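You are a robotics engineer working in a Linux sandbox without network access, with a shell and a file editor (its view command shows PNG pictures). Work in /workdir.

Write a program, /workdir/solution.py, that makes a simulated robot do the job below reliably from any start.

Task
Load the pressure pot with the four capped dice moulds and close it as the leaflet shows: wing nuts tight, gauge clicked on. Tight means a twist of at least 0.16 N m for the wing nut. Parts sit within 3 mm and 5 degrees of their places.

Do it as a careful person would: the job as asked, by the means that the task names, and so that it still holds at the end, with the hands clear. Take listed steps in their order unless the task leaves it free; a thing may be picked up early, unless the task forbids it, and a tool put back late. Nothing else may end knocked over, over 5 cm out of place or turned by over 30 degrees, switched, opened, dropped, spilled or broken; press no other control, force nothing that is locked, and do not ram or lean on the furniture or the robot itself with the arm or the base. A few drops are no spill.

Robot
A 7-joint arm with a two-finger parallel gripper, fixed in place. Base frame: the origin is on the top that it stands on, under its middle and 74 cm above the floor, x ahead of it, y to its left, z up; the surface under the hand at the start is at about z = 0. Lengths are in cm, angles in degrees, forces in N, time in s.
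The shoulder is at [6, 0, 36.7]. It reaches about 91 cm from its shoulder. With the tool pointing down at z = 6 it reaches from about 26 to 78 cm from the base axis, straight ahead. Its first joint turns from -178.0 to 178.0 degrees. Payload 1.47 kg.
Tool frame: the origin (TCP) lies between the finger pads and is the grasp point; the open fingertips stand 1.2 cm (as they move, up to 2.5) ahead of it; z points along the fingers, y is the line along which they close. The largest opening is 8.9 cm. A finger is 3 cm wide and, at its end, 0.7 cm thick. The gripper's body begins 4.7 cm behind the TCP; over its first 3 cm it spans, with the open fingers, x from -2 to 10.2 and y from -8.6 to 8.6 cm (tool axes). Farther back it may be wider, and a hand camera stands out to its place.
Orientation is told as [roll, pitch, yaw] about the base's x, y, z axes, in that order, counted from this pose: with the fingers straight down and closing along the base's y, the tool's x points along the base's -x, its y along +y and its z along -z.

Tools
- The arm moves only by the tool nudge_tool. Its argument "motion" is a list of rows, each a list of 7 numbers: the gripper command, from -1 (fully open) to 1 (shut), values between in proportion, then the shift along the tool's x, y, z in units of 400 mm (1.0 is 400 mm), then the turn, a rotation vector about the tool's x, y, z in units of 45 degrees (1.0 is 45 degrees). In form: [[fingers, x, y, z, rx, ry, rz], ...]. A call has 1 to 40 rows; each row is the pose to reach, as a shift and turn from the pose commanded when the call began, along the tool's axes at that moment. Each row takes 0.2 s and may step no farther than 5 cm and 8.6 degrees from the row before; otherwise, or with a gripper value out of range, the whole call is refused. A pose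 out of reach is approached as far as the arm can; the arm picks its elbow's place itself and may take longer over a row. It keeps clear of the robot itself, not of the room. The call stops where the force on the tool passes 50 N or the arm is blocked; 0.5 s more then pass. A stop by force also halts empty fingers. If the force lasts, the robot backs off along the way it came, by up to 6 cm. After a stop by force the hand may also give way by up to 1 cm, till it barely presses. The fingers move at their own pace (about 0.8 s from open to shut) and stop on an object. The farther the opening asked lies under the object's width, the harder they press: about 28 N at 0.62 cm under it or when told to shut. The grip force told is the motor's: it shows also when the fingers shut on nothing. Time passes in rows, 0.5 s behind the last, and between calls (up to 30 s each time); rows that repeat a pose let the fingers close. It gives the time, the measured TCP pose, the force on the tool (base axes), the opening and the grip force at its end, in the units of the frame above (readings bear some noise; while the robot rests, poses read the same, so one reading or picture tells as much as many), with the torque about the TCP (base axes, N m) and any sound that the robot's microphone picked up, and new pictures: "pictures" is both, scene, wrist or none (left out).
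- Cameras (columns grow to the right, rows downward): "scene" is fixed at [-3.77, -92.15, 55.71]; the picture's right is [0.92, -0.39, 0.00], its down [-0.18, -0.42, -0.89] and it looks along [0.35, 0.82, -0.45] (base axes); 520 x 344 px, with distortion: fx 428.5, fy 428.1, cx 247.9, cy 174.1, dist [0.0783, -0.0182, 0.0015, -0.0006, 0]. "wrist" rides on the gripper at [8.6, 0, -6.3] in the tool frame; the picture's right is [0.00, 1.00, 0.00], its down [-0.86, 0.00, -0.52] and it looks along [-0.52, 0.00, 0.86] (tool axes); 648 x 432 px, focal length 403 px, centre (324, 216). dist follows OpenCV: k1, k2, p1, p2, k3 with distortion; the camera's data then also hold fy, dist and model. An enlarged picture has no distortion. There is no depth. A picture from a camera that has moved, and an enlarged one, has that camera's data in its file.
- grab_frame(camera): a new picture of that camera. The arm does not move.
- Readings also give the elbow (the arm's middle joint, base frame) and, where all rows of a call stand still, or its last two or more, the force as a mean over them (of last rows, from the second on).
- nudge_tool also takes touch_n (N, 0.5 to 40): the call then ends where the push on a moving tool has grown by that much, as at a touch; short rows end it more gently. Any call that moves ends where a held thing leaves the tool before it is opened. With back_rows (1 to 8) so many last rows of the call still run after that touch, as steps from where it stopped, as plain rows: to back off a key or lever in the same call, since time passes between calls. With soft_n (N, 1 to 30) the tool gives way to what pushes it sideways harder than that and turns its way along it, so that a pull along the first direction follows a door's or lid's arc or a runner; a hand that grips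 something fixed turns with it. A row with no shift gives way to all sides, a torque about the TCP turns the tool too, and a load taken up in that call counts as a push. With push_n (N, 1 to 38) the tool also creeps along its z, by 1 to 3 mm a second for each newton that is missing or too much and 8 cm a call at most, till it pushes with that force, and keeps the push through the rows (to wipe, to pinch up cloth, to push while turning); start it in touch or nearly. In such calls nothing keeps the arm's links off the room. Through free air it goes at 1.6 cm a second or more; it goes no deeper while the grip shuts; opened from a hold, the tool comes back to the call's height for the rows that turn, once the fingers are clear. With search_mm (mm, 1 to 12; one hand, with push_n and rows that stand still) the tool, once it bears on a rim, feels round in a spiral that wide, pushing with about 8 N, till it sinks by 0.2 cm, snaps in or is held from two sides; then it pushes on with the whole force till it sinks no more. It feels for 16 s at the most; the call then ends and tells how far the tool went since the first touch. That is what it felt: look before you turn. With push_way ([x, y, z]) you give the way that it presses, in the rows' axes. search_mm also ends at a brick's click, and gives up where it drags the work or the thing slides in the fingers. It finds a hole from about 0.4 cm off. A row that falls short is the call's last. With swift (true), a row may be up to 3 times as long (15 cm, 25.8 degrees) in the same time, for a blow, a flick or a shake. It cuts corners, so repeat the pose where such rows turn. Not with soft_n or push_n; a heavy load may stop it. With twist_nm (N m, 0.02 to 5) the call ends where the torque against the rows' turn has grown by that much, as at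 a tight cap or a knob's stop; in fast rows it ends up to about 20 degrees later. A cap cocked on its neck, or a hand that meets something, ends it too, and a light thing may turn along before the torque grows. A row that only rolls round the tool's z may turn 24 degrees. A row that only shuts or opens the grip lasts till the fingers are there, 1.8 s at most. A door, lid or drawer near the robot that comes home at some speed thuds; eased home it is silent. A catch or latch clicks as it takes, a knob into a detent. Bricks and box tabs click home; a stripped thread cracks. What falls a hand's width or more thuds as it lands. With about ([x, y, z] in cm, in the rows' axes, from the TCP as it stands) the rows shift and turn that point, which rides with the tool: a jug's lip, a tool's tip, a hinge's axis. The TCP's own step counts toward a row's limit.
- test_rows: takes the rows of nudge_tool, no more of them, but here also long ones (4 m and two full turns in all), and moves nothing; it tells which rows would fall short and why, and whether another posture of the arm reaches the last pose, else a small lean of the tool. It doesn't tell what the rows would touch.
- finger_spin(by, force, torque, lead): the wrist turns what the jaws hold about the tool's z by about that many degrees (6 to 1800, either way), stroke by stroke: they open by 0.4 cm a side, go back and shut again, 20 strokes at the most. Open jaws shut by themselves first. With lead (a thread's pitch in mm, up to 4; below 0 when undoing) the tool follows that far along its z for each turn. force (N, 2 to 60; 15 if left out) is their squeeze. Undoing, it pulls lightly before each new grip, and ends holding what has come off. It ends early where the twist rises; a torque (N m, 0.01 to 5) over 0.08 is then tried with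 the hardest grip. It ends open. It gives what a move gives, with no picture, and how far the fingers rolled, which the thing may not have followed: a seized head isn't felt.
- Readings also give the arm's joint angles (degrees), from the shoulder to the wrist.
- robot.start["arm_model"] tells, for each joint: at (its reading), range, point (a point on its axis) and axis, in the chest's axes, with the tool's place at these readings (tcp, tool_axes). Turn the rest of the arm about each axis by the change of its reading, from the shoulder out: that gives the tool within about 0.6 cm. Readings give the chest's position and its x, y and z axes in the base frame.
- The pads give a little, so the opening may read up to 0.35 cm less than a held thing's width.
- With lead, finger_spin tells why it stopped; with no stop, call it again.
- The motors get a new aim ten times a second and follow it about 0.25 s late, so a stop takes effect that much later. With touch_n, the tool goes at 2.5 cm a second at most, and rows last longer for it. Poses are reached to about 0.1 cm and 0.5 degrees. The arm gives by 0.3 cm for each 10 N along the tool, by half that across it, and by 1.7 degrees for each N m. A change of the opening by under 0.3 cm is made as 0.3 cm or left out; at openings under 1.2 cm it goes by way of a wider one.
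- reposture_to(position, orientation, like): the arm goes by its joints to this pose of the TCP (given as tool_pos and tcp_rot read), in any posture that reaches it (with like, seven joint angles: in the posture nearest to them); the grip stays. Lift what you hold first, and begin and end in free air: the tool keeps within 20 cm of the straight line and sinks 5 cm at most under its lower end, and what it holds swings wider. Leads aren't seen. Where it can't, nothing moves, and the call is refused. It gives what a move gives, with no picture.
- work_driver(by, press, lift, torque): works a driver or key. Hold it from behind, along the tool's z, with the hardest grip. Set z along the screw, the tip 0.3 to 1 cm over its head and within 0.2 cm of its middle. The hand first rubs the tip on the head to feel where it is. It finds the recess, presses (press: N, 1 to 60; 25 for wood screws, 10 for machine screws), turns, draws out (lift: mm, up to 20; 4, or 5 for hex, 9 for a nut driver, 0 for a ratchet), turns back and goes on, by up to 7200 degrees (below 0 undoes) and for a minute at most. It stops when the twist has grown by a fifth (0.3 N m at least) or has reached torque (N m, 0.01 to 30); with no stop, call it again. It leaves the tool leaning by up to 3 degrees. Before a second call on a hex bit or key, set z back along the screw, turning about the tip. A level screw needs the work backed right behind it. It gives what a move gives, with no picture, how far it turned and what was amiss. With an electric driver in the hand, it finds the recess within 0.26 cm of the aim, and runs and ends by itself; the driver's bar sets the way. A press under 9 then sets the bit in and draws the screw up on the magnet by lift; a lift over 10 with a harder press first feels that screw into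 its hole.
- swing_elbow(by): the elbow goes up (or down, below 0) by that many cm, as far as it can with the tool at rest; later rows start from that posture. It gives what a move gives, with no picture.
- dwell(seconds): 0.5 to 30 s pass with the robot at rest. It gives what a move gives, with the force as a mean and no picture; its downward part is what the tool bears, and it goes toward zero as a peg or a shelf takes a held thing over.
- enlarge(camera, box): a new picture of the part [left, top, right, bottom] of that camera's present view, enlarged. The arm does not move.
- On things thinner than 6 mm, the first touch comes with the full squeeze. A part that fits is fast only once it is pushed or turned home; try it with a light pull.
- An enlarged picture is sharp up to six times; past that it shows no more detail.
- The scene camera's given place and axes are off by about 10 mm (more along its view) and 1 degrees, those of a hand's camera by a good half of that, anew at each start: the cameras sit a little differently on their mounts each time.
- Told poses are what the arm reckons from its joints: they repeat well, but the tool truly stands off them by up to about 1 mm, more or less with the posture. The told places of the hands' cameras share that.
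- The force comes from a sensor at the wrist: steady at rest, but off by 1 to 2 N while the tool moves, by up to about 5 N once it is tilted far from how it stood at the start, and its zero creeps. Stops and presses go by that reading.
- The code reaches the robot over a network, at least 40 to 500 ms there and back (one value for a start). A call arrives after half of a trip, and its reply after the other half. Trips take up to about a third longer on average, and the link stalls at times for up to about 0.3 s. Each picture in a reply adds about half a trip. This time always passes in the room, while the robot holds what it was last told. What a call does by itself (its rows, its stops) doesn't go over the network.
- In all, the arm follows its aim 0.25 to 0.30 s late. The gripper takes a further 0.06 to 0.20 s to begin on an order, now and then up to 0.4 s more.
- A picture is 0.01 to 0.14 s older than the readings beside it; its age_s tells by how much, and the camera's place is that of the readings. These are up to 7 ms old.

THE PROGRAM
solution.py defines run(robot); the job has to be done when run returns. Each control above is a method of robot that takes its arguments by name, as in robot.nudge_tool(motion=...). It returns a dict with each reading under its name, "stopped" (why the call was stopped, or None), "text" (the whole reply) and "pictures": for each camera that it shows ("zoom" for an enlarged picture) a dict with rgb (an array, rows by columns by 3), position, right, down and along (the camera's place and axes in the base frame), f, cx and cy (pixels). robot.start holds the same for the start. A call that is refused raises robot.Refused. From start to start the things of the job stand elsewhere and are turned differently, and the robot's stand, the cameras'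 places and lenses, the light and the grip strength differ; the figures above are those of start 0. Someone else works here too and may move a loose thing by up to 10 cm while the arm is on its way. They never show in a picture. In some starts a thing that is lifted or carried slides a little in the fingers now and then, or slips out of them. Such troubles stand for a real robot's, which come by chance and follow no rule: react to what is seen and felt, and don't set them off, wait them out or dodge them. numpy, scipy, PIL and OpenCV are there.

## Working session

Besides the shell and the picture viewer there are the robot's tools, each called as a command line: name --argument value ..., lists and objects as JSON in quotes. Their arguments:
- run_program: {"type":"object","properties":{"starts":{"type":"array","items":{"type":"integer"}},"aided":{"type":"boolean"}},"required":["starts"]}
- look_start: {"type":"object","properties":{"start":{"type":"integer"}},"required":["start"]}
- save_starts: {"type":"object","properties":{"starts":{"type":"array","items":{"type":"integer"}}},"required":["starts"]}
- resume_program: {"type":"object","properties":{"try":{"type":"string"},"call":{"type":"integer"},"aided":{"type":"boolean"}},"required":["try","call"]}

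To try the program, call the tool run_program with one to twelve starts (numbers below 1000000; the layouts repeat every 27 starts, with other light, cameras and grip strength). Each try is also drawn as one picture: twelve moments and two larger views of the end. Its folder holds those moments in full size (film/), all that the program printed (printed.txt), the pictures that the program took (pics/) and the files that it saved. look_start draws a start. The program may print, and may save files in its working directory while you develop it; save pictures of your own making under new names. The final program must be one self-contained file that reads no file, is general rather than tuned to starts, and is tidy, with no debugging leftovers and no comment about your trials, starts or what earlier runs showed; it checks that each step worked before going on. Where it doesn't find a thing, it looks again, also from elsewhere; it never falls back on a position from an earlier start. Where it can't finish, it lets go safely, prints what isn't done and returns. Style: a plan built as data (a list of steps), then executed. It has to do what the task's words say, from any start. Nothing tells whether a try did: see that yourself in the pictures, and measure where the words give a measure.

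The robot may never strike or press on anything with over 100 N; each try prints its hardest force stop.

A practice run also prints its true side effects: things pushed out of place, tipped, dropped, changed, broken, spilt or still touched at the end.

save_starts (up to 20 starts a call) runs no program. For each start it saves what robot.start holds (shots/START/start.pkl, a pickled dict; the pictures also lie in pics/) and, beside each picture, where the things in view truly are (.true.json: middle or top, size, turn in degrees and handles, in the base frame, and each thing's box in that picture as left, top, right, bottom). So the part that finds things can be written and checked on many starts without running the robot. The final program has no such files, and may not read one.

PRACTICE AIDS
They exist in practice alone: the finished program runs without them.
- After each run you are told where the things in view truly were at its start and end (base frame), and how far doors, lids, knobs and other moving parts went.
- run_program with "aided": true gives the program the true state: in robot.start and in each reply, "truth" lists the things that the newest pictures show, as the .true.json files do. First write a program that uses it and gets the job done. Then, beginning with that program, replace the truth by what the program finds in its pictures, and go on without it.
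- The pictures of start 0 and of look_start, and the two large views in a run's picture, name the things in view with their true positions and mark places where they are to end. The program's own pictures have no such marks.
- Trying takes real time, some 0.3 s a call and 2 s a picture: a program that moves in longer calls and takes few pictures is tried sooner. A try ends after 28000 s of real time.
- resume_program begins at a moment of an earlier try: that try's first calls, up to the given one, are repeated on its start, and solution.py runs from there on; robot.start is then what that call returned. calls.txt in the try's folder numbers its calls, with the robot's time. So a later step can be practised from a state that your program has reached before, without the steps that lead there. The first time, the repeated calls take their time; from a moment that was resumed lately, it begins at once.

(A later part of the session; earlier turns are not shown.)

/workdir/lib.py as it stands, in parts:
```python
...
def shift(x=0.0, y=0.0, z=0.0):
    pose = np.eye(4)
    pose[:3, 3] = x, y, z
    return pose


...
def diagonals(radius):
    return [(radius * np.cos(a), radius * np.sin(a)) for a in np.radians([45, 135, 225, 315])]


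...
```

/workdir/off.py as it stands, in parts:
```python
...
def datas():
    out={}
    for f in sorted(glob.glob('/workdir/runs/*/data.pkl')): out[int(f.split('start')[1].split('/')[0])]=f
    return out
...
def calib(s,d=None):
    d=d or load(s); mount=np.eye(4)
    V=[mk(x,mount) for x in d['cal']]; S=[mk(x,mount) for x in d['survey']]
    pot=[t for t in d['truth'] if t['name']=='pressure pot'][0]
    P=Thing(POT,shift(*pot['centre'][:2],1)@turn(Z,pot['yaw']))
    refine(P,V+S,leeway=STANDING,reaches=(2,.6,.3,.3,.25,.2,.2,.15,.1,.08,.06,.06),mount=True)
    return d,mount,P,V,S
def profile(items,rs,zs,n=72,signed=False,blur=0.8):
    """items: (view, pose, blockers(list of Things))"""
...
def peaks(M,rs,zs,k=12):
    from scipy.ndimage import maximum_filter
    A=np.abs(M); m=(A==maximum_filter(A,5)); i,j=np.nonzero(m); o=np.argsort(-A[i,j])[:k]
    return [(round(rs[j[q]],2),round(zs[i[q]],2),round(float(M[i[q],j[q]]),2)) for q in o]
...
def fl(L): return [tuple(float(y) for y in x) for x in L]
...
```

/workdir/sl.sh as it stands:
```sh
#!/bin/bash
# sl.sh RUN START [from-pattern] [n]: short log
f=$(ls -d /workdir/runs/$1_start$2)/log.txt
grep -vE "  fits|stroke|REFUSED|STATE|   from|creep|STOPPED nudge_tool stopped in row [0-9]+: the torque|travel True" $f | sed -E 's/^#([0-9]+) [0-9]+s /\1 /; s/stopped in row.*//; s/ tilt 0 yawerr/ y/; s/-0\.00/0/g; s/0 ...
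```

```bash
cd /workdir; tail -3 mon.txt; sort -k4 -n mon.txt | tail -1; grep -h END runs/027_*/log.txt; cat > t22.py <<'EOF'
from off import *
A=np.arange; items=[]
for s in list(datas())[:6]:
    d,mount,P,V,S=calib(s)
    items+=[(v,P.pose) for v in V]
for R in A(8.85,9.3,.05):
    studs=[(v,p@shift(*at),[]) for v,p in items for at in diagonals(R)]
    rs,zs=A(.1,.7,.02),A(9.4,10.4,.02); print(round(R,2),fl(peaks(profile(studs,rs,zs,24),rs,zs,2)))
EOF
python t22.py; for s in 3 5; do ./sl.sh 027 $s "= cover" 300 | grep -E "=====|base|check|down|TROUBLE|anchor|click|SLIP" ; done | cut -c1-120
```

```text
13:44:17 Mem: 3984 366 3629 13 224 3618 0.47 0.49 0.58 2/126 13218
13:45:17 Mem: 3984 361 3639 13 216 3623 0.17 0.40 0.54 1/126 13224
13:46:17 Mem: 3984 353 3649 13 211 3631 0.06 0.33 0.50 1/126 13339
12:47:15 Mem: 3984 1888 1830 13 488 2096 12.59 5.33 2.22 11/166 12799
#1079 2276s END cpu 149.00 MB 269
#1251 2838s END cpu 426.89 MB 273
#1294 2659s END cpu 202.36 MB 272
#1226 2530s END cpu 176.56 MB 269
#1256 2680s END cpu 161.47 MB 270
#657 1340s END cpu 400.08 MB 326
#1524 3564s END cpu 627.56 MB 265
#1128 2530s END cpu 153.38 MB 266
8.85 [(0.4, 10.02, 1.52), (0.34, 9.64, 1.37)]
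8.9 [(0.36, 10.02, 1.63), (0.3, 10.14, 1.63)]
8.95 [(0.3, 10.08, 1.8), (0.24, 9.56, 1.34)]
9.0 [(0.3, 10.04, 1.92), (0.1, 9.4, 1.3)]
9.05 [(0.3, 10.0, 1.94)]
9.1 [(0.3, 9.96, 1.85)]
9.15 [(0.32, 9.88, 1.74)]
9.2 [(0.32, 9.8, 1.63), (0.32, 9.5, 1.53)]
9.25 [(0.32, 9.7, 1.52), (0.32, 9.4, 1.47)]
9.3 [(0.1, 10.04, 1.45), (0.32, 9.66, 1.41)]
607 ===== cover
643 down [0 0] [-.05 .04 -.05] [-.10 .27 2.54]
652 check cover [-.04 .05 .04] [.27 .11 .11] .66 | err [.10 .01 .01] y .25
652 ===== wing nut 1
660 TROUBLE wing nut 1 there is no way to grasp it
693 base [-.07 .14 0] .72 | err [-.01 .12 -.05] y .14
699 down [0 0] [0 -.01 .41] [-1.06 -1.06 2.00]
705 down [-.15 -.10] [-.09 -.08 -.14] [-.61 -.06 3.31]
746 check wing nut 1 [-.03 -.15 .15] [.01 -.15 59.87] .74 | err [.10 -.05 .17] y .01
746 ===== wing nut 2
780 base [-.01 -.06 0] .78 | err [.05 -.08 -.05] y .14
785 down [0 0] [.08 .02 -.16] [-.92 -.42 3.97]
830 check wing nut 2 [.04 .14 .13] [-.34 .30 31.56] .77 | err [.12 -.01 .14] y -.30
830 ===== wing nut 3
870 base [-.14 0 0] .81 | err [-.08 -.02 -.05] y .14
876 down [0 0] [-.01 .02 .78] [-.63 .03 3.27]
882 down [-.15 0] [-.13 .01 .77] [-.86 .04 3.28]
887 down [-.25 .05] [-.32 .08 .75] [-.88 -.18 3.43]
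893 down [-.25 -.15] [-.23 -.20 .75] [-.50 .03 3.19]
898 down [-.45 -.05] [-.40 -.05 .73] [-.82 -.17 3.23]
904 down [-.55 -.05] [-.52 -.04 .73] [-.49 -.18 3.25]
910 down [-.50 -.25] [-.48 -.24 .74] [-.74 .11 3.32]
916 down [-.55 .05] [-.58 .01 .73] [-.85 0 3.22]
922 down [-.55 .20] [-.63 .22 .73] [-.49 -.35 3.58]
928 down [-.55 -.25] [-.50 -.24 .74] [-.60 -.01 3.47]
934 down [-.55 -.45] [-.59 -.45 .74] [-.51 -.23 3.37]
939 down [-.55 -.10] [-.52 -.09 .74] [-.40 .04 3.24]
944 down [-.55 -.35] [-.55 -.37 .74] [-.72 -.18 3.31]
950 down [-.55 .10] [-.50 .07 .74] [-1.02 -.05 3.18]
956 down [-.55 -.50] [-.49 -.51 .75] [-.58 -.29 3.44]
962 down [-.55 -.50] [-.61 -.50 .72] [-.46 .11 3.39]
963 TROUBLE wing nut 3 it does not go in
1009 base [-.13 -.01 0] .80 | err [-.07 -.03 -.05] y .14
1015 down [0 0] [-.05 -.03 -.14] [-2.27 -2.30 3.20]
1021 down [-.15 -.15] [-.04 -.05 -.14] [1.56 2.27 3.37]
1027 down [.10 .10] [.07 .05 .48] [-.68 -1.55 2.39]
1033 down [-.20 -.05] [-.06 -.01 -.10] [2.86 .02 3.05]
1074 check wing nut 3 [-.08 -.27 .03] [1.11 .59 107.62] .75 | err [.04 .02 .05] y -.24
1074 ===== wing nut 4
1084 TROUBLE wing nut 4 there is no way to grasp it
1109 TROUBLE wing nut 4 it has slipped out of the fingers
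1109 SLIP at [24.76 -26.59 12.91] 13.70
1200 base [.09 0 0] .76 | err [.16 .04 -.05] y -.30
1206 down [0 0] [.01 .05 -.11] [-.70 .41 4.08]
1246 check wing nut 4 [-.08 .07 .16] [1.18 .18 108.62] .81 | err [-.06 -.05 .17] y .32
1246 ===== gauge
1273 base [-.10 -.07 0] .64 | err [-.07 -.10 -.03] y -.19
1278 down [0 0] [.01 .01 .02] [-.25 .19 3.58]
1279 click [-2.10 3.40 24.30] [.02 -.05 -.53] snap None
1294 check gauge [.12 -.02 .12] [-.36 -1.09 -.09] .70 | err [.01 -.11 .14] y -1.28
511 ===== cover
548 down [0 0] [.02 .06 -.04] [-.50 -.54 4.37]
559 check cover [0 .10 .10] [.29 -.10 -.30] .55 | err [.12 .05 .06] y -.50
559 ===== wing nut 1
590 base [-.21 .15 0] .69 | err [-.17 .20 -.05] y -.20
596 down [0 0] [.04 -.02 -.12] [-2.37 -3.97 3.91]
602 down [-.10 -.15] [.02 -.09 .32] [2.08 2.48 .29]
604 down [-.10 -.15] [-.02 -.13 -.05] [3.12 1.68 .06]
606 down [-.10 -.15] [-.04 -.11 -.10] [1.75 .47 2.28]
612 down [.10 -.15] [.08 -.10 .48] [-1.48 -.17 3.17]
618 down [0 -.20] [-.02 -.13 -.11] [-2.92 4.60 4.19]
660 check wing nut 1 [.19 -.18 .09] [-.51 -.82 -22.73] .81 | err [.01 .08 .11] y .07
660 ===== wing nut 2
729 base [.25 -.17 0] .69 | err [.19 -.02 -.05] y 1.80
735 down [0 0] [.07 .07 .34] [3.00 -.86 1.25]
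737 down [0 0] [.04 .03 -.12] [3.90 .45 3.33]
743 down [.20 .05] [.19 .01 .33] [-2.58 .38 .77]
745 down [.20 .05] [.11 .04 -.10] [-3.52 -1.71 4.41]
751 down [.05 -.15] [.07 -.06 .50] [.62 1.58 3.52]
757 down [.05 .15] [.09 .07 -.06] [1.87 -3.13 4.27]
799 check wing nut 2 [.04 .33 .13] [.33 -.43 28.93] .80 | err [0 .01 .15] y -.27
799 ===== wing nut 3
867 base [-.12 .04 0] .32 | err [-.19 .19 -.05] y 1.80
868 anchor [0 -.23 0] .61 | err [.04 -.07 -.03] y 1.50
874 down [0 0] [.03 -.03 .56] [-.03 .96 3.05]
880 down [0 .15] [-.04 .16 .58] [-.87 -.67 3.70]
886 down [-.15 .05] [-.21 .06 .57] [-.74 -.83 3.67]
891 down [-.20 -.10] [-.19 -.06 .58] [-.86 -.82 3.29]
897 down [-.30 -.15] [-.30 -.14 .55] [-.59 -.99 3.59]
903 down [-.40 -.25] [-.29 -.29 .58] [.09 .96 2.56]
908 down [-.45 -.15] [-.48 -.12 .56] [-1.01 -.59 3.61]
913 down [-.55 -.30] [-.55 -.27 .55] [-.59 -.68 3.37]
919 down [-.55 -.40] [-.58 -.33 .58] [-.59 -.75 3.44]
924 down [-.55 -.50] [-.52 -.50 .57] [-.69 -.68 3.55]
930 down [-.55 -.50] [-.62 -.46 .55] [-.74 -.63 3.36]
936 down [-.50 -.55] [-.52 -.56 .57] [-.72 -.81 3.27]
941 down [-.50 -.55] [-.52 -.55 .57] [-1.02 -.67 3.79]
947 down [-.55 -.50] [-.59 -.46 .57] [-.66 -.86 3.57]
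953 down [-.50 -.55] [-.48 -.55 .57] [-1.04 -.89 3.36]
959 down [-.55 -.50] [-.52 -.49 .55] [-.75 -.78 3.87]
960 TROUBLE wing nut 3 it does not go in
1008 base [.01 -.29 0] .36 | err [-.06 -.14 -.05] y 1.80
1013 down [0 0] [.04 -.01 .58] [1.80 -1.54 2.62]
1019 down [.15 -.10] [.17 -.11 -.02] [-.78 -2.73 3.68]
1025 down [.10 -.25] [.16 -.10 -.02] [.63 2.38 2.48]
1031 down [0 -.25] [.05 -.20 .60] [2.20 1.11 2.67]
1037 down [.25 .05] [.24 .01 .57] [-1.60 -2.48 3.24]
1043 down [.25 -.25] [.20 -.20 .45] [.05 2.10 .37]
1045 down [.25 -.25] [.19 -.14 .03] [-1.85 3.76 -.49]
1047 down [.25 -.25] [.19 -.15 .03] [-2.14 3.07 2.50]
1087 check wing nut 3 [.41 .14 .16] [.24 .17 -17.43] .79 | err [-.04 .09 .17] y .36
1087 ===== wing nut 4
1122 base [-.06 .04 0] .87 | err [-.12 .19 -.05] y 1.80
1128 down [0 0] [.02 .03 -.11] [-.54 2.06 3.87]
1134 down [0 .20] [.02 .12 .42] [-.15 -2.28 .51]
1136 down [0 .20] [0 .15 -.10] [1.07 -4.11 .94]
1138 down [0 .20] [.01 .15 -.10] [-.86 -2.67 4.30]
1144 down [-.10 .05] [-.01 .08 -.06] [2.25 .69 3.26]
1184 check wing nut 4 [-.23 -.06 .18] [-.20 .51 51.11] .72 | err [.09 .03 .20] y .90
1184 ===== gauge
1215 base [-.03 -.19 0] .67 | err [.01 -.04 -.03] y 2.50
1221 down [0 0] [.02 .01 -.01] [-1.11 3.06 2.95]
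1227 down [-.05 .15] [-.01 .11 .93] [.41 .27 .26]
1229 down [-.05 .15] [-.03 .08 -.01] [1.35 -2.79 3.45]
1235 down [.10 .10] [.16 .12 1.08] [-1.40 -.66 3.42]
1240 down [-.10 0] [-.07 .02 0] [.44 .56 3.06]
1241 click [-7.60 -2.00 24.50] [.05 .04 -.39] snap None
1256 check gauge [.21 .05 .20] [1.00 -1.36 -.34] .71 | err [.05 -.02 .22] y -1.86
```

```bash
cd /workdir && ./sl.sh 027 2 "= wing nut 4" 30; echo; ./sl.sh 027 7 "= wing nut 2" 24;  echo; ./sl.sh 027 7 "= wing nut 4" 16; echo; ./sl.sh 027 6 "= cap 4" 6; echo; ./sl.sh 027 3 "= wing nut 1" 6;  ./sl.sh 027 3 "= wing nut 4" 32
```

```text
968 ===== wing nut 4
978 inspect wing nut 2 [19.50 -56.54 .85] tilt 119.73 score .69 | err [.20 .06 .15] tilt 121 yawerr 1.74
978 REGRASP 4.00 60 50
986 hover [.01 -.04 0] .84 | err [.19 .02 .15] tilt 121 yawerr .47
992 grip 4.00 27.50 [.13 -.06 -.25] [-.05 -.02 -.05]
993 gripped [-.04 -.06 -.04] [-.01 -.30 0] .78 | err [.08 .05 .02] tilt 118 yawerr -1.06
1004 in hand [-.21 .01 .15] [.04 -7.09 -.03] .79 | err [.04 .05 .10] tilt 50 yawerr .08
1004 SLID | err [.11 .04 -.16] tilt 50 yawerr .13
1018 inspect wing nut 2 [21.82 -48.38 1.79] tilt 121.71 score .74 | err [.02 .02 .09] tilt 121 yawerr .12
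1018 REGRASP 4.00 60 50
1023 hover [-.03 -.01 0] .77 | err [-.01 .01 .09] tilt 121 yawerr .18
1027 grip 4.00 27.80 [.04 -.07 -.58] [-.02 -.08 .02]
1028 gripped [-.07 -.04 .05] [-.03 -.70 .04] .74 | err [.03 .04 .13] tilt 120 yawerr 1.21
1037 in hand [-.12 -.01 .04] [0 -1.95 -.01] .78 | err [-.03 -.04 .06] tilt 46 yawerr .11
1049 inspect wing nut 2 [23.41 -48.75 1.86] tilt 120.13 score .73 | err [.11 .05 .16] tilt 121 yawerr .28
1049 REGRASP 4.00 60 50
1057 hover [-.01 0 0] .82 | err [.10 .04 .16] tilt 121 yawerr -.65
1063 grip 4.00 27.00 [.33 -.10 -.26] [.01 .06 .01]
1064 gripped [-.22 -.05 .06] [0 .12 -.03] .74 | err [.21 .01 .16] tilt 119 yawerr .22
1079 in hand [-.29 -.07 .15] [.02 -.85 -.01] .74 | err [.15 .02 .21] tilt 45 yawerr -1.00
1079 SLID | err [.10 -.05 -.11] tilt 45 yawerr -.98
1093 inspect wing nut 2 [21.68 -46.89 1.87] tilt 121.39 score .73 | err [.08 -.09 .17] tilt 121 yawerr -.08
1093 REGRASP 4.00 60 50
1101 hover [.08 -.06 0] .83 | err [.16 -.15 .17] tilt 121 yawerr .01
1107 STOPPED nudge_tool 
1107 grip 3.08 .10 [.01 .59 2.63] [.03 .09 .15]
1108 TROUBLE wing nut 4 the jaws did not close on it
1116 inspect wing nut 2 [22.24 -47.73 1.76] tilt 89.46 score .62 | err [.24 -.13 -.04] tilt 90 yawerr -4.63
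1116 TROUBLE wing nut 4 there is no way to grasp it
1123 inspect wing nut 2 [22.20 -47.69 1.80] tilt 88.07 score .65 | err [.20 -.09 0] tilt 90 yawerr -3.69

1091 ===== wing nut 2
1098 inspect wing nut 2 [11.25 -30.98 1.52] tilt 8.51 score .50 | err [.05 -.08 .42] tilt 3 yawerr -5.37
1098 REGRASP 4.00 180 0
1104 hover [.03 .16 0] .42 | err [.07 .08 .42] tilt 3 yawerr -3.66
1110 grip 4.00 21.10 [-.02 -.51 -.44] [-.07 0 -.03]
1111 gripped [-.23 .03 -.04] [-.16 .82 .07] .71 | err [.01 .01 0] tilt 3 yawerr -.90
1118 STOPPED reposture_to the held thing left the tool; the commanded pose is now the measured one
1118 TROUBLE wing nut 2 it has slipped out of the fingers
1118 SLIP at [16.60 -32.77 7.08] .45
1125 inspect wing nut 2 [18.39 -33.55 1.82] tilt 88.62 score .64 | err [.29 -.15 .02] tilt 90 yawerr 1.54
1125 TROUBLE wing nut 2 there is no way to grasp it
1133 inspect wing nut 2 [23.87 -18.91 2.30] tilt 2.47 score .76 | err [.17 -.01 .20] y .48
1139 hover [-.02 .15 0] .82 | err [.15 .14 0] y .39
1145 grip 1.69 23.10 [.21 -.67 -.86] [.04 .01 .03]
1146 gripped [-.06 -.01 -.15] [-.03 2.08 .11] .81 | err [.06 .05 0] y 1.30
1158 in hand [-.10 -.01 .07] [.02 .15 .02] .49 | err [-.01 .08 0] y 11.20
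1159 base [.27 -.16 0] .78 | err [.29 -.04 -.05] y .21
1164 down [0 0] [-.04 .02 .30] [-2.44 1.45 1.07]
1166 down [0 0] [-.05 .02 -.16] [-3.10 1.09 3.87]
1172 down [-.20 .10] [-.13 .06 .45] [1.90 -1.20 3.33]
1178 down [-.10 -.05] [-.07 0 -.13] [-.43 -.21 3.95]
1183 pull True [.01 0 0] [-2.10 .80 .10]
1220 check wing nut 2 [.18 .13 .21] [.19 -.11 -28.94] .78 | err [.06 .10 .23] y .27
1220 ===== wing nut 3

1368 ===== wing nut 4
1375 inspect wing nut 2 [18.22 -33.40 1.94] tilt 89.30 score .78 | err [.02 0 .14] tilt 90 yawerr .45
1375 TROUBLE wing nut 4 there is no way to grasp it
1382 inspect wing nut 2 [18.15 -33.43 2.08] tilt 94.47 score .64 | err [-.05 -.03 .28] tilt 90 yawerr -.81
1382 TROUBLE wing nut 4 there is no way to grasp it
1389 inspect wing nut 2 [18.17 -33.42 2.09] tilt 92.11 score .67 | err [-.03 -.02 .29] tilt 90 yawerr -1.53
1389 TROUBLE wing nut 4 there is no way to grasp it
1424 pot [26.47 .36 8.82] -88.48 .77 mount [.08 .27 .27] [-.19 .18 -.25]
1432 survey [('gau', 35, -16, .72), ('win', 19, -33, .59)]
1442 inspect wing nut 2 [18.28 -33.38 1.95] tilt 86.78 score .62 | err [.08 .02 .15] tilt 90 yawerr .54
1442 TROUBLE wing nut 4 there is no way to grasp it
1449 inspect wing nut 2 [18.31 -33.47 1.79] tilt 86.91 score .64 | err [.11 -.07 -.01] tilt 90 yawerr .34
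1449 TROUBLE wing nut 4 there is no way to grasp it
1456 inspect wing nut 2 [18.31 -33.50 1.75] tilt 87.05 score .66 | err [.11 -.10 -.05] tilt 90 yawerr .54
1456 TROUBLE wing nut 4 there is no way to grasp it
1463   travel False 1 [-71, -28, -26, 133, -4, 57, 26] [1, -41, 40]

490 ===== cap 4
498 inspect cap 2 [48.42 20.37 1.40] tilt 24.63 score .78 | err [-.08 .07 .10] tilt 25 yawerr 0
498 TROUBLE cap 4 there is no way to grasp it
507 inspect cap 2 [48.43 20.37 1.34] tilt 24.56 score .81 | err [-.07 .07 .04] tilt 25 yawerr 0
507 TROUBLE cap 4 there is no way to grasp it
515 inspect cap 2 [48.42 20.38 1.38] tilt 24.61 score .82 | err [-.08 .08 .08] tilt 25 yawerr 0

652 ===== wing nut 1
660 inspect wing nut 2 [18.31 -50.42 1.10] tilt 175.75 score .59 | err [.11 .08 -1.00] y -6.92
660 TROUBLE wing nut 1 there is no way to grasp it
668 inspect wing nut 2 [19.03 -36.48 2.10] tilt 0 score .72 | err [.03 .02 0] y -.51
676 hover [-.01 -.13 0] .83 | err [.01 -.11 0] y -.45
682 grip 1.67 22.20 [.24 .56 .73] [-.04 .01 -.09]
1074 ===== wing nut 4
1084 inspect wing nut 2 [18.33 -50.46 1.14] tilt 177.30 score .59 | err [.13 .04 -.96] y -7.09
1084 TROUBLE wing nut 4 there is no way to grasp it
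1091 inspect wing nut 2 [18.24 -50.47 2.20] tilt .51 score .76 | err [.04 .03 .10] y -.45
1096 hover [-.02 .05 0] .78 | err [.02 .08 0] y 0
1101 grip 1.67 18.60 [1.08 1.01 1.63] [0 .01 .05]
1102 gripped [-.02 -.10 -.13] [-.05 2.24 -.09] .83 | err [-.04 -.05 0] y -.50
1109 STOPPED reposture_to the held thing left the tool; the commanded pose is now the measured one
1109 SOUND heard: thud
1109 TROUBLE wing nut 4 it has slipped out of the fingers
1109 SLIP at [24.76 -26.59 12.91] 13.70
1117 inspect wing nut 2 [27.56 -29.77 2.10] tilt 0 score .13 | err [-.64 .63 0] y 12.87
1125   travel False 3 [-72, -24, -43, 134, -42, 19, 1] [-16, -48, 45]
1160 pot [26.52 -9.93 8.82] -89.19 .79 mount [.24 .10 -.53] [.29 -.13 -.22]
1168 survey [('gau', 38, -29, .58), ('win', 28, -31, .61)]
1175 inspect wing nut 2 [28.29 -30.41 2.10] tilt 0 score .74 | err [.09 -.01 0] y .26
1183 hover [.04 -.10 0] .82 | err [.13 -.11 0] y .21
1189 grip 1.67 19.10 [.96 .96 1.86] [-.02 -.08 -.02]
1190 gripped [0 -.06 -.15] [.01 2.25 -.08] .83 | err [.07 -.03 0] y -.30
1199 in hand [.03 .01 .02] [-.02 .51 0] .84 | err [0 -.08 .04] y -.30
1200 base [.09 0 0] .76 | err [.16 .04 -.05] y -.30
1206 down [0 0] [.01 .05 -.11] [-.70 .41 4.08]
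1211 pull True [.01 -.01 0] [-2.60 4.00 2.00]
1246 check wing nut 4 [-.08 .07 .16] [1.18 .18 108.62] .81 | err [-.06 -.05 .17] y .32
1246 ===== gauge
1253 inspect gauge 2 [38.40 -28.89 2.90] tilt 0 score .66 | err [.10 -.09 0] y 115.00
1259 hover [-.11 .04 0] .79 | err [-.01 -.04 0] y -1.00
1262 grip 4.39 27.80 [.84 1.16 2.00] [.04 -.01 -.01]
1263 gripped [-.02 -.04 -.15] [-.08 .60 0] .74 | err [.02 -.02 0] y -1.20
1272 in hand [-.04 -.03 -.02] [-.08 .08 0] .71 | err [.03 -.02 .01] y -1.10
1273 base [-.10 -.07 0] .64 | err [-.07 -.10 -.03] y -.19
1278 down [0 0] [.01 .01 .02] [-.25 .19 3.58]
```

```bash
cd /workdir && wc -l src/*.py && cat src/a_head.py src/b_shapes.py
```

```text
   56 src/DEBUG.py
  105 src/a_head.py
  300 src/b_shapes.py
   66 src/c_kin.py
  193 src/d_fit.py
  272 src/e_arm.py
  186 src/f_grasp.py
  149 src/g_find.py
  221 src/h_bench.py
  230 src/i_hand.py
  163 src/j_job.py
 1941 total
"""Loads the pressure pot with its four capped dice moulds and closes it as the leaflet shows.

Lengths are in cm and angles in degrees; a pose is a 4 x 4 matrix in the base frame.
Things are found by fitting the edges of their shapes to pictures from the wrist camera.
"""
import copy
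import heapq
import itertools
from collections import deque
from dataclasses import dataclass, field, replace
from functools import cached_property, lru_cache

import cv2
import numpy as np
from numpy.lib.stride_tricks import sliding_window_view
from scipy.spatial import ConvexHull
from scipy.spatial.transform import Rotation

X, Y, Z = np.eye(3)


class Trouble(Exception):
    """A step did not work out."""


class Slip(Trouble):
    """The held thing has left the fingers; it was last where the load says."""

    def __init__(self, load):
        super().__init__("it has slipped out of the fingers")
        self.load = load


# ---------------------------------------------------------------- poses

def shift(x=0.0, y=0.0, z=0.0):
    pose = np.eye(4)
    pose[:3, 3] = x, y, z
    return pose


def turn(axis, angle):
    pose = np.eye(4)
    pose[:3, :3] = cv2.Rodrigues(np.radians(angle) * np.asarray(axis, float))[0]
    return pose


def placed(pose, position):
    pose = pose.copy()
    pose[:3, 3] = position
    return pose


def inverse(pose):
    back = np.eye(4)
    back[:3, :3] = pose[:3, :3].T
    back[:3, 3] = -pose[:3, :3].T @ pose[:3, 3]
    return back


def apply(pose, points):
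    return np.asarray(points, float) @ pose[:3, :3].T + pose[:3, 3]


def unit(vector):
    return vector / np.maximum(np.linalg.norm(vector, axis=-1, keepdims=True), 1e-9)


def wrap(angle, period=360.0):
    return (angle + period / 2) % period - period / 2


def bearing(vector):
    return float(np.degrees(np.arctan2(vector[1], vector[0])))


def angle_between(a, b):
    return float(np.degrees(np.arccos(np.clip(unit(a) @ unit(b), -1, 1))))


def tilt_of(pose):
    return angle_between(pose[:3, 2], Z)


def turn_vector(pose):
    return Rotation.from_matrix(pose[:3, :3]).as_rotvec(degrees=True)


def righting(axis, toward=Z):
    """The shortest turn that brings one direction to another."""
    about = np.cross(axis, toward)
    return turn(unit(about) if np.linalg.norm(about) > 1e-6 else X, angle_between(axis, toward))


def upright(pose):
    return placed(righting(pose[:3, 2]) @ pose, pose[:3, 3])


def apart(a, b):
    """The level distance between two poses."""
    return float(np.linalg.norm(a[:2, 3] - b[:2, 3]))


DOWN = turn(Y, 180)


# ---------------------------------------------------------------- shapes

SKIN = 0.03


@dataclass
class Tube:
    """An upright cylinder, hollow if it has a bore."""
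    radius: float
    low: float
    high: float
    bore: float = 0.0
    at: tuple = (0.0, 0.0)

    def gap(self, points):
        r = np.sqrt((points[..., 0] - self.at[0]) ** 2 + (points[..., 1] - self.at[1]) ** 2)
        side = np.maximum(r - self.radius, self.bore - r) if self.bore else r - self.radius
        end = np.maximum(points[..., 2] - self.high, self.low - points[..., 2])
        return np.where((side > 0) & (end > 0), np.sqrt(side * side + end * end), np.maximum(side, end))

    def hides(self, points, rays):
        start, way = points[:, :2] - self.at, rays[:, :2]
        a, b = np.maximum((way * way).sum(1), 1e-9), (start * way).sum(1)

        def span(radius):
            root = np.sqrt(np.maximum(b * b - a * ((start * start).sum(1) - radius ** 2), 0))
            return (-b - root) / a, (-b + root) / a

        rise = np.where(np.abs(rays[:, 2]) < 1e-9, 1e-9, rays[:, 2])
        ends = (self.low + SKIN - points[:, 2]) / rise, (self.high - SKIN - points[:, 2]) / rise
        enter, leave = span(self.radius - SKIN)
        enter = np.maximum(np.maximum(enter, np.minimum(*ends)), 0)
        leave = np.minimum(np.minimum(leave, np.maximum(*ends)), 1)
        hit = enter < leave
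        if self.bore:
            first, last = span(self.bore + SKIN)
            hit &= (enter < first) | (leave > last)
        return hit

    def skin(self):
        angles = np.linspace(0, 2 * np.pi, max(16, int(5 * self.radius)), endpoint=False)
        return np.array([(self.at[0] + self.radius * np.cos(a), self.at[1] + self.radius * np.sin(a), z)
                         for a in angles for z in (self.low, self.high)])


class Hull:
    """The convex body round some corners."""

    def __init__(self, corners):
        self.corners = np.array(corners, float)
        self.planes = np.unique(ConvexHull(self.corners).equations.round(6), axis=0)

    def gap(self, points):
        return (self.planes[:, :3] @ points.reshape(-1, 3).T + self.planes[:, 3:]).max(0).reshape(points.shape[:-1])

    def hides(self, points, rays):
        height = points @ self.planes[:, :3].T + self.planes[:, 3] + SKIN
        rate = rays @ self.planes[:, :3].T
        at = -height / np.where(np.abs(rate) < 1e-9, 1e-9, rate)
        return np.where(rate < 0, at, 0).max(1).clip(0) < np.where(rate >= 0, at, 1).min(1).clip(None, 1)

    def skin(self):
        return self.corners


def box(xs, ys, zs):
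    return Hull(list(itertools.product(xs, ys, zs)))


ANY, DARK, BRIGHT, RED, PURPLE, BLUE, YELLOW = np.array(
    [(0, 0, 0), (-1, -1, -1), (1, 1, 1), (1, -1, 0), (1, -2, 1), (-1, -1, 1), (1, 1, -2)], float)


def stroke(a, b, tint=ANY, pitch=0.14):
    """A straight edge, as rows of a point, the direction there and the tint that shows on its left."""
    a, b = np.array(a, float), np.array(b, float)
    count = max(2, int(np.linalg.norm(b - a) / pitch))
    return np.c_[a + np.outer((np.arange(count) + 0.5) / count, b - a), np.tile([*unit(b - a), *tint], (count, 1))]


def outline(corners, tint=ANY, pitch=0.14, closed=True):
    return np.vstack([stroke(a, b, tint, pitch) for a, b in zip(corners, corners[1:] + corners[:1] * closed)])


def circle(radius, z, tint=ANY, at=(0, 0)):
    a = np.linspace(0, 2 * np.pi, int(np.clip(42 * radius ** 0.6, 24, 130)), endpoint=False)
    return np.c_[at[0] + radius * np.cos(a), at[1] + radius * np.sin(a), np.full(len(a), z),
                 -np.sin(a), np.cos(a), np.tile([0, *tint], (len(a), 1))]


@dataclass
class Wall:
    """The side of a cylinder, whose two edges lie where the eye's rays graze it."""
    radius: float
    low: float
    high: float
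    tint: tuple = (0, 0, 0)
    at: tuple = (0.0, 0.0)

    def edges(self, eye):
        to_eye = eye[:2] - self.at
        if np.linalg.norm(to_eye) < 1.5 * self.radius:
            return []
        swing, strokes = np.arccos(self.radius / np.linalg.norm(to_eye)), []
        for side in (-1, 1):
            a = np.arctan2(to_eye[1], to_eye[0]) + side * swing
            x, y = self.at[0] + self.radius * np.cos(a), self.at[1] + self.radius * np.sin(a)
            strokes.append(stroke(*[(x, y, self.low), (x, y, self.high)][::side], self.tint))
        return strokes


@dataclass(eq=False)
class Shape:
    """A kind of thing, with its origin in the middle of its foot: its bodies and the edges that show.

    It looks the same again after a turn by its period about its axis.
    """
    name: str
    solids: list
    rims: list = field(default_factory=list)
    walls: list = field(default_factory=list)
    period: float = 0.0

    def __post_init__(self):
        self.skin = np.vstack([solid.skin() for solid in self.solids])
        self.height = self.skin[:, 2].max()
        self.middle = np.array([0, 0, self.height / 2])
        self.radius = np.linalg.norm(self.skin - self.middle, axis=1).max()

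    def edges(self, eye):
        """The points of the edges that an eye at this place sees, their directions and their tints."""
        edges = np.vstack(self.rims + [edge for wall in self.walls for edge in wall.edges(eye)])
        rays = eye - edges[:, :3]
        seen = ~self.hides(edges[:, :3], rays) & (np.abs((unit(rays) * edges[:, 3:6]).sum(1)) < 0.93)
        return np.split(edges[seen], 3, axis=1)

    def hides(self, points, rays):
        return np.any([solid.hides(points, rays) for solid in self.solids], axis=0)

    def gap(self, points):
        return np.min([solid.gap(points) for solid in self.solids], axis=0)


@dataclass(eq=False)
class Thing:
    """A shape in a pose; the doubt is how much farther out its surface may truly be."""
    shape: Shape
    pose: np.ndarray
    doubt: float = 0.0
    score: float = 0.0
    _bounds = (None,)

    @property
    def middle(self):
        return apply(self.pose, self.shape.middle)

    @property
    def skin(self):
        return apply(self.pose, self.shape.skin)

    @property
    def bounds(self):
        """The lowest and the highest corner of a box round it."""
        if self._bounds[0] is not self.pose:
            self._bounds = self.pose, self.skin.min(0) - self.doubt, self.skin.max(0) + self.doubt
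        return self._bounds[1:]

    def gap(self, points):
        return self.shape.gap((points - self.pose[:3, 3]) @ self.pose[:3, :3]) - self.doubt

    def hides(self, points, eye):
        back = inverse(self.pose)
        points = apply(back, points)
        return self.shape.hides(points, apply(back, eye) - points)


def diagonals(radius):
    return [(radius * np.cos(a), radius * np.sin(a)) for a in np.radians([45, 135, 225, 315])]


STUDS = diagonals(9.15)
RINGS = diagonals(4.4)
POT_FLOOR, POT_FLANGE, POT_GASKET, STUD_TOP, POT_BORE = 0.9, 7.7, 7.82, 9.9, 7.4
CARRIER_FLOOR, RING_TOP = 0.4, 1.2
CAP_PLUG = 0.6
COVER_TOP, BLOCK_TOP, BLOCK_HALF = 0.6, 3.6, 1.35
HUB_RADIUS, HUB_TOP = 0.84, 1.1
WING = [(0.8, 0.33), (1.82, 0.87), (2.02, 1.97), (1.88, 2.2), (1.27, 2.2), (0.78, 1.12)]
LABEL = [(-3.5, -6.65, COVER_TOP), (3.5, -6.65, COVER_TOP), (3.5, -4.55, COVER_TOP), (-3.5, -4.55, COVER_TOP)]
RESIN = [(x, y, 2.38) for x, y in ((0.87, 0), (0, 0.87), (-0.87, 0), (0, -0.87))]

POT = Shape(
    "pot",
    [Tube(7.65, 0, POT_GASKET - 0.1, POT_BORE), Tube(7.65, 0, POT_FLOOR), Tube(10.3, 7.0, POT_FLANGE, POT_BORE)]
    + [Tube(0.4, POT_FLANGE, STUD_TOP, at=at) for at in STUDS],
    [circle(10.27, POT_FLANGE), circle(8.1, POT_GASKET, DARK), circle(7.6, POT_GASKET, BRIGHT)]
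    + [circle(0.33, STUD_TOP, at=at) for at in STUDS],
    [Wall(0.4, POT_FLANGE + 0.1, STUD_TOP - 0.1, at=at) for at in STUDS], period=90)
CARRIER = Shape(
    "carrier",
    [Tube(7.15, 0, CARRIER_FLOOR), Tube(0.5, 0, 4.8), Tube(0.9, 4.8, 6.4)]
    + [Tube(2.36, 0, RING_TOP, 2.15, at) for at in RINGS],
    [circle(7.15, CARRIER_FLOOR), circle(0.73, 6.4), circle(0.9, 4.8, DARK)]
    + [circle(radius, RING_TOP, at=at) for at in RINGS for radius in (2.15, 2.36)],
    [Wall(0.9, 4.8, 6.3, DARK), Wall(0.5, 0.6, 4.7)], period=90)
MOULD = Shape(
    "mould", [Tube(2.0, 0, 2.35), Tube(2.0, 0, 3.0, 1.45)],
    [circle(2.02, 2.97), circle(1.55, 3.0), circle(1.45, 2.9), circle(2.02, 0.15, RED), outline(RESIN, BLUE, 0.1)],
    [Wall(2.02, 0.2, 2.9, RED)], period=90)
CAP = Shape(
    "cap", [Tube(2.0, CAP_PLUG, 1.65), Tube(1.86, 1, 1.8), Tube(1.38, 0, 1)],
    [circle(1.86, 1.8), circle(2.02, 1.66), circle(2.02, CAP_PLUG), circle(1.38, 0.05)],
    [Wall(2.02, CAP_PLUG, 1.65, PURPLE)])
COVER = Shape(
    "cover",
    [Tube(10.3, 0, COVER_TOP), box((-BLOCK_HALF, BLOCK_HALF), (-BLOCK_HALF, BLOCK_HALF), (0, BLOCK_TOP)),
     box((-3.6, 3.6), (-0.5, 0.5), (1.15, 2.15)), Tube(0.45, 0, 4.9)],
    [circle(10.3, COVER_TOP), circle(0.45, 4.8), outline(LABEL, YELLOW, 0.3),
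     outline([(x, y, BLOCK_TOP) for x, y in diagonals(BLOCK_HALF * 2 ** 0.5)], pitch=0.2)]
    + [circle(0.42, COVER_TOP, at=at) for at in STUDS],
    [Wall(0.45, BLOCK_TOP + 0.1, 4.8)], period=360)
NUT = Shape(
    "wing nut",
    [Tube(HUB_RADIUS, 0, HUB_TOP, 0.42)]
    + [Hull([(side * x, y, z) for x, z in WING for y in (-0.19, 0.19)]) for side in (-1, 1)],
    [circle(HUB_RADIUS, 0.03), circle(HUB_RADIUS, HUB_TOP - 0.03), circle(0.52, 0.0), circle(0.52, HUB_TOP)]
    + [outline([(side * x, y, z) for x, z in WING], closed=False) for side in (-1, 1) for y in (-0.19, 0.19)],
    [Wall(HUB_RADIUS, 0.05, HUB_TOP - 0.05)], period=180)
GAUGE = Shape(
    "gauge", [Tube(2.2, 1.9, 3.8), Tube(1.2, 0, 2.0)],
    [circle(1.99, 3.8, BRIGHT), circle(2.2, 3.65), circle(2.2, 1.9), circle(1.2, 0.05)],
    [Wall(2.2, 1.9, 3.65, DARK), Wall(1.2, 0.1, 1.3)], period=360)
NEEDLE = 225

STAND = Thing(Shape("robot's stand", [box((-13.5, 12.6), (-16.3, 20.5), (6.8, 10)), Tube(11.5, 0, 7),
                                      Tube(6.4, 10, 11.2, at=(6, 0)), Tube(5.2, 10, 26, at=(6, 0)),
                                      Tube(4.3, 10, 120, at=(-11, 13))]), np.eye(4))
TABLE = Thing(Shape("table", [box((-150, 150), (-150, 150), (-50, 0))]), np.eye(4))

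FULL_OPEN = 8.88


def tip_reach(opening):
    """How far the fingertips stand ahead of the TCP: they swing on links as they close."""
    return float(np.sqrt(5.5 ** 2 - (opening / 2 - 0.89) ** 2) - 2.95)


@lru_cache(maxsize=None)
def hand_shape(opening):
    """The gripper in the tool frame, with points all over its surface as its skin."""
    half, tip = opening / 2, tip_reach(opening)
    knuckle = np.interp(opening, (0, 1.8, 4.4, 8.9), (5.3, 5.9, 7.0, 8.6))
    level = np.interp(opening, (0, 1.8, 4.4, 8.9), (-3.2, -3.4, -4.0, -6.2))
    blocks = []
    for side in (-1, 1):
        for width, section in (
                (1.5, [(half, tip - 3.85), (half, tip), (half + 0.7, tip - 3.85), (half + 0.7, tip)]),
                (1.0, [(half + 0.7, tip - 4), (half + 0.7, tip - 0.9), (half + 1.35, tip - 4), (half + 1.35, tip - 0.9)]),
                (1.45, [(min(half, 2.0), -4.6), (half + 0.4, tip - 3.6), (3.2, -4.6), (half + 1.7, tip - 3.9)]),
                (1.05, [(half + 1, tip - 4.6), (half + 1.3, tip - 3.4), (half + 2.6, tip - 6.3), (half + 3.6, tip - 5.3)]),
                (0.65, [(4.6, level - 3), (half + 3.3, tip - 5.1), (5.4, level - 3), (knuckle, level)])):
            blocks.append(([(x, side * y, z) for x in (-width, width) for y, z in section], 0.45))
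    blocks.append(([(x * w, y, z) for x in (-1, 1) for y in (-4.9, 4.9) for w, z in ((3.7, -15), (2.4, -4.5))], 1.0))
    blocks.append((list(itertools.product((-5.6, -3.0), (-1.7, 1.7), (-11.6, -7.9))), 1.0))
    blocks.append(([(x, y, z) for y in (-1.3, 1.3) for x, z in ((7.5, -7.3), (9.6, -6.0), (8.8, -9.4), (10.9, -8.1))], 0.9))
    blocks.append(([(x, y, z) for y in (-0.8, 0.8) for x, z in ((3, -11.7), (8.1, -8.2), (3, -13.1), (8.8, -9.3))], 0.9))
    skin = []
    for corners, pitch in blocks:
        cube = np.reshape(corners, (2, 2, 2, 3))
        counts = [2 + int(np.linalg.norm(np.diff(cube, axis=axis), axis=-1).max() / pitch) for axis in range(3)]
        weights = [np.linspace((1, 0), (0, 1), count) for count in counts]
        lattice = np.einsum("ia,jb,kc,abcd->ijkd", *weights, cube)
        inner = np.zeros(counts, bool)
        inner[1:-1, 1:-1, 1:-1] = True
        skin.append(lattice[~inner])
    shape = Shape("hand", [Hull(corners) for corners, _ in blocks[:11]])
    shape.skin = np.vstack(skin)
    return shape


def hand_at(pose, opening):
    return Thing(hand_shape(round(float(np.clip(opening, 0, FULL_OPEN)), 1)), pose)


def gaps(points, things, slack=0.0, within=3.0):
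    """For each of the things that lie near these points, their least distance less their slack."""
    columns, slack, found = points.T.copy(), np.broadcast_to(slack, len(points)), [within]
    for thing in things:
        low, high = thing.bounds
        near = np.flatnonzero(columns[2] < high[2] + within)
        for axis in (0, 1) * bool(len(near)):
            near = near[np.abs(columns[axis, near] - (low[axis] + high[axis]) / 2) < (high[axis] - low[axis]) / 2 + within]
        if len(near):
            found.append((thing.gap(points[near]) - slack[near]).min())
    return np.array(found)


def clearance(points, things):
    return float(gaps(points, things).min())
```

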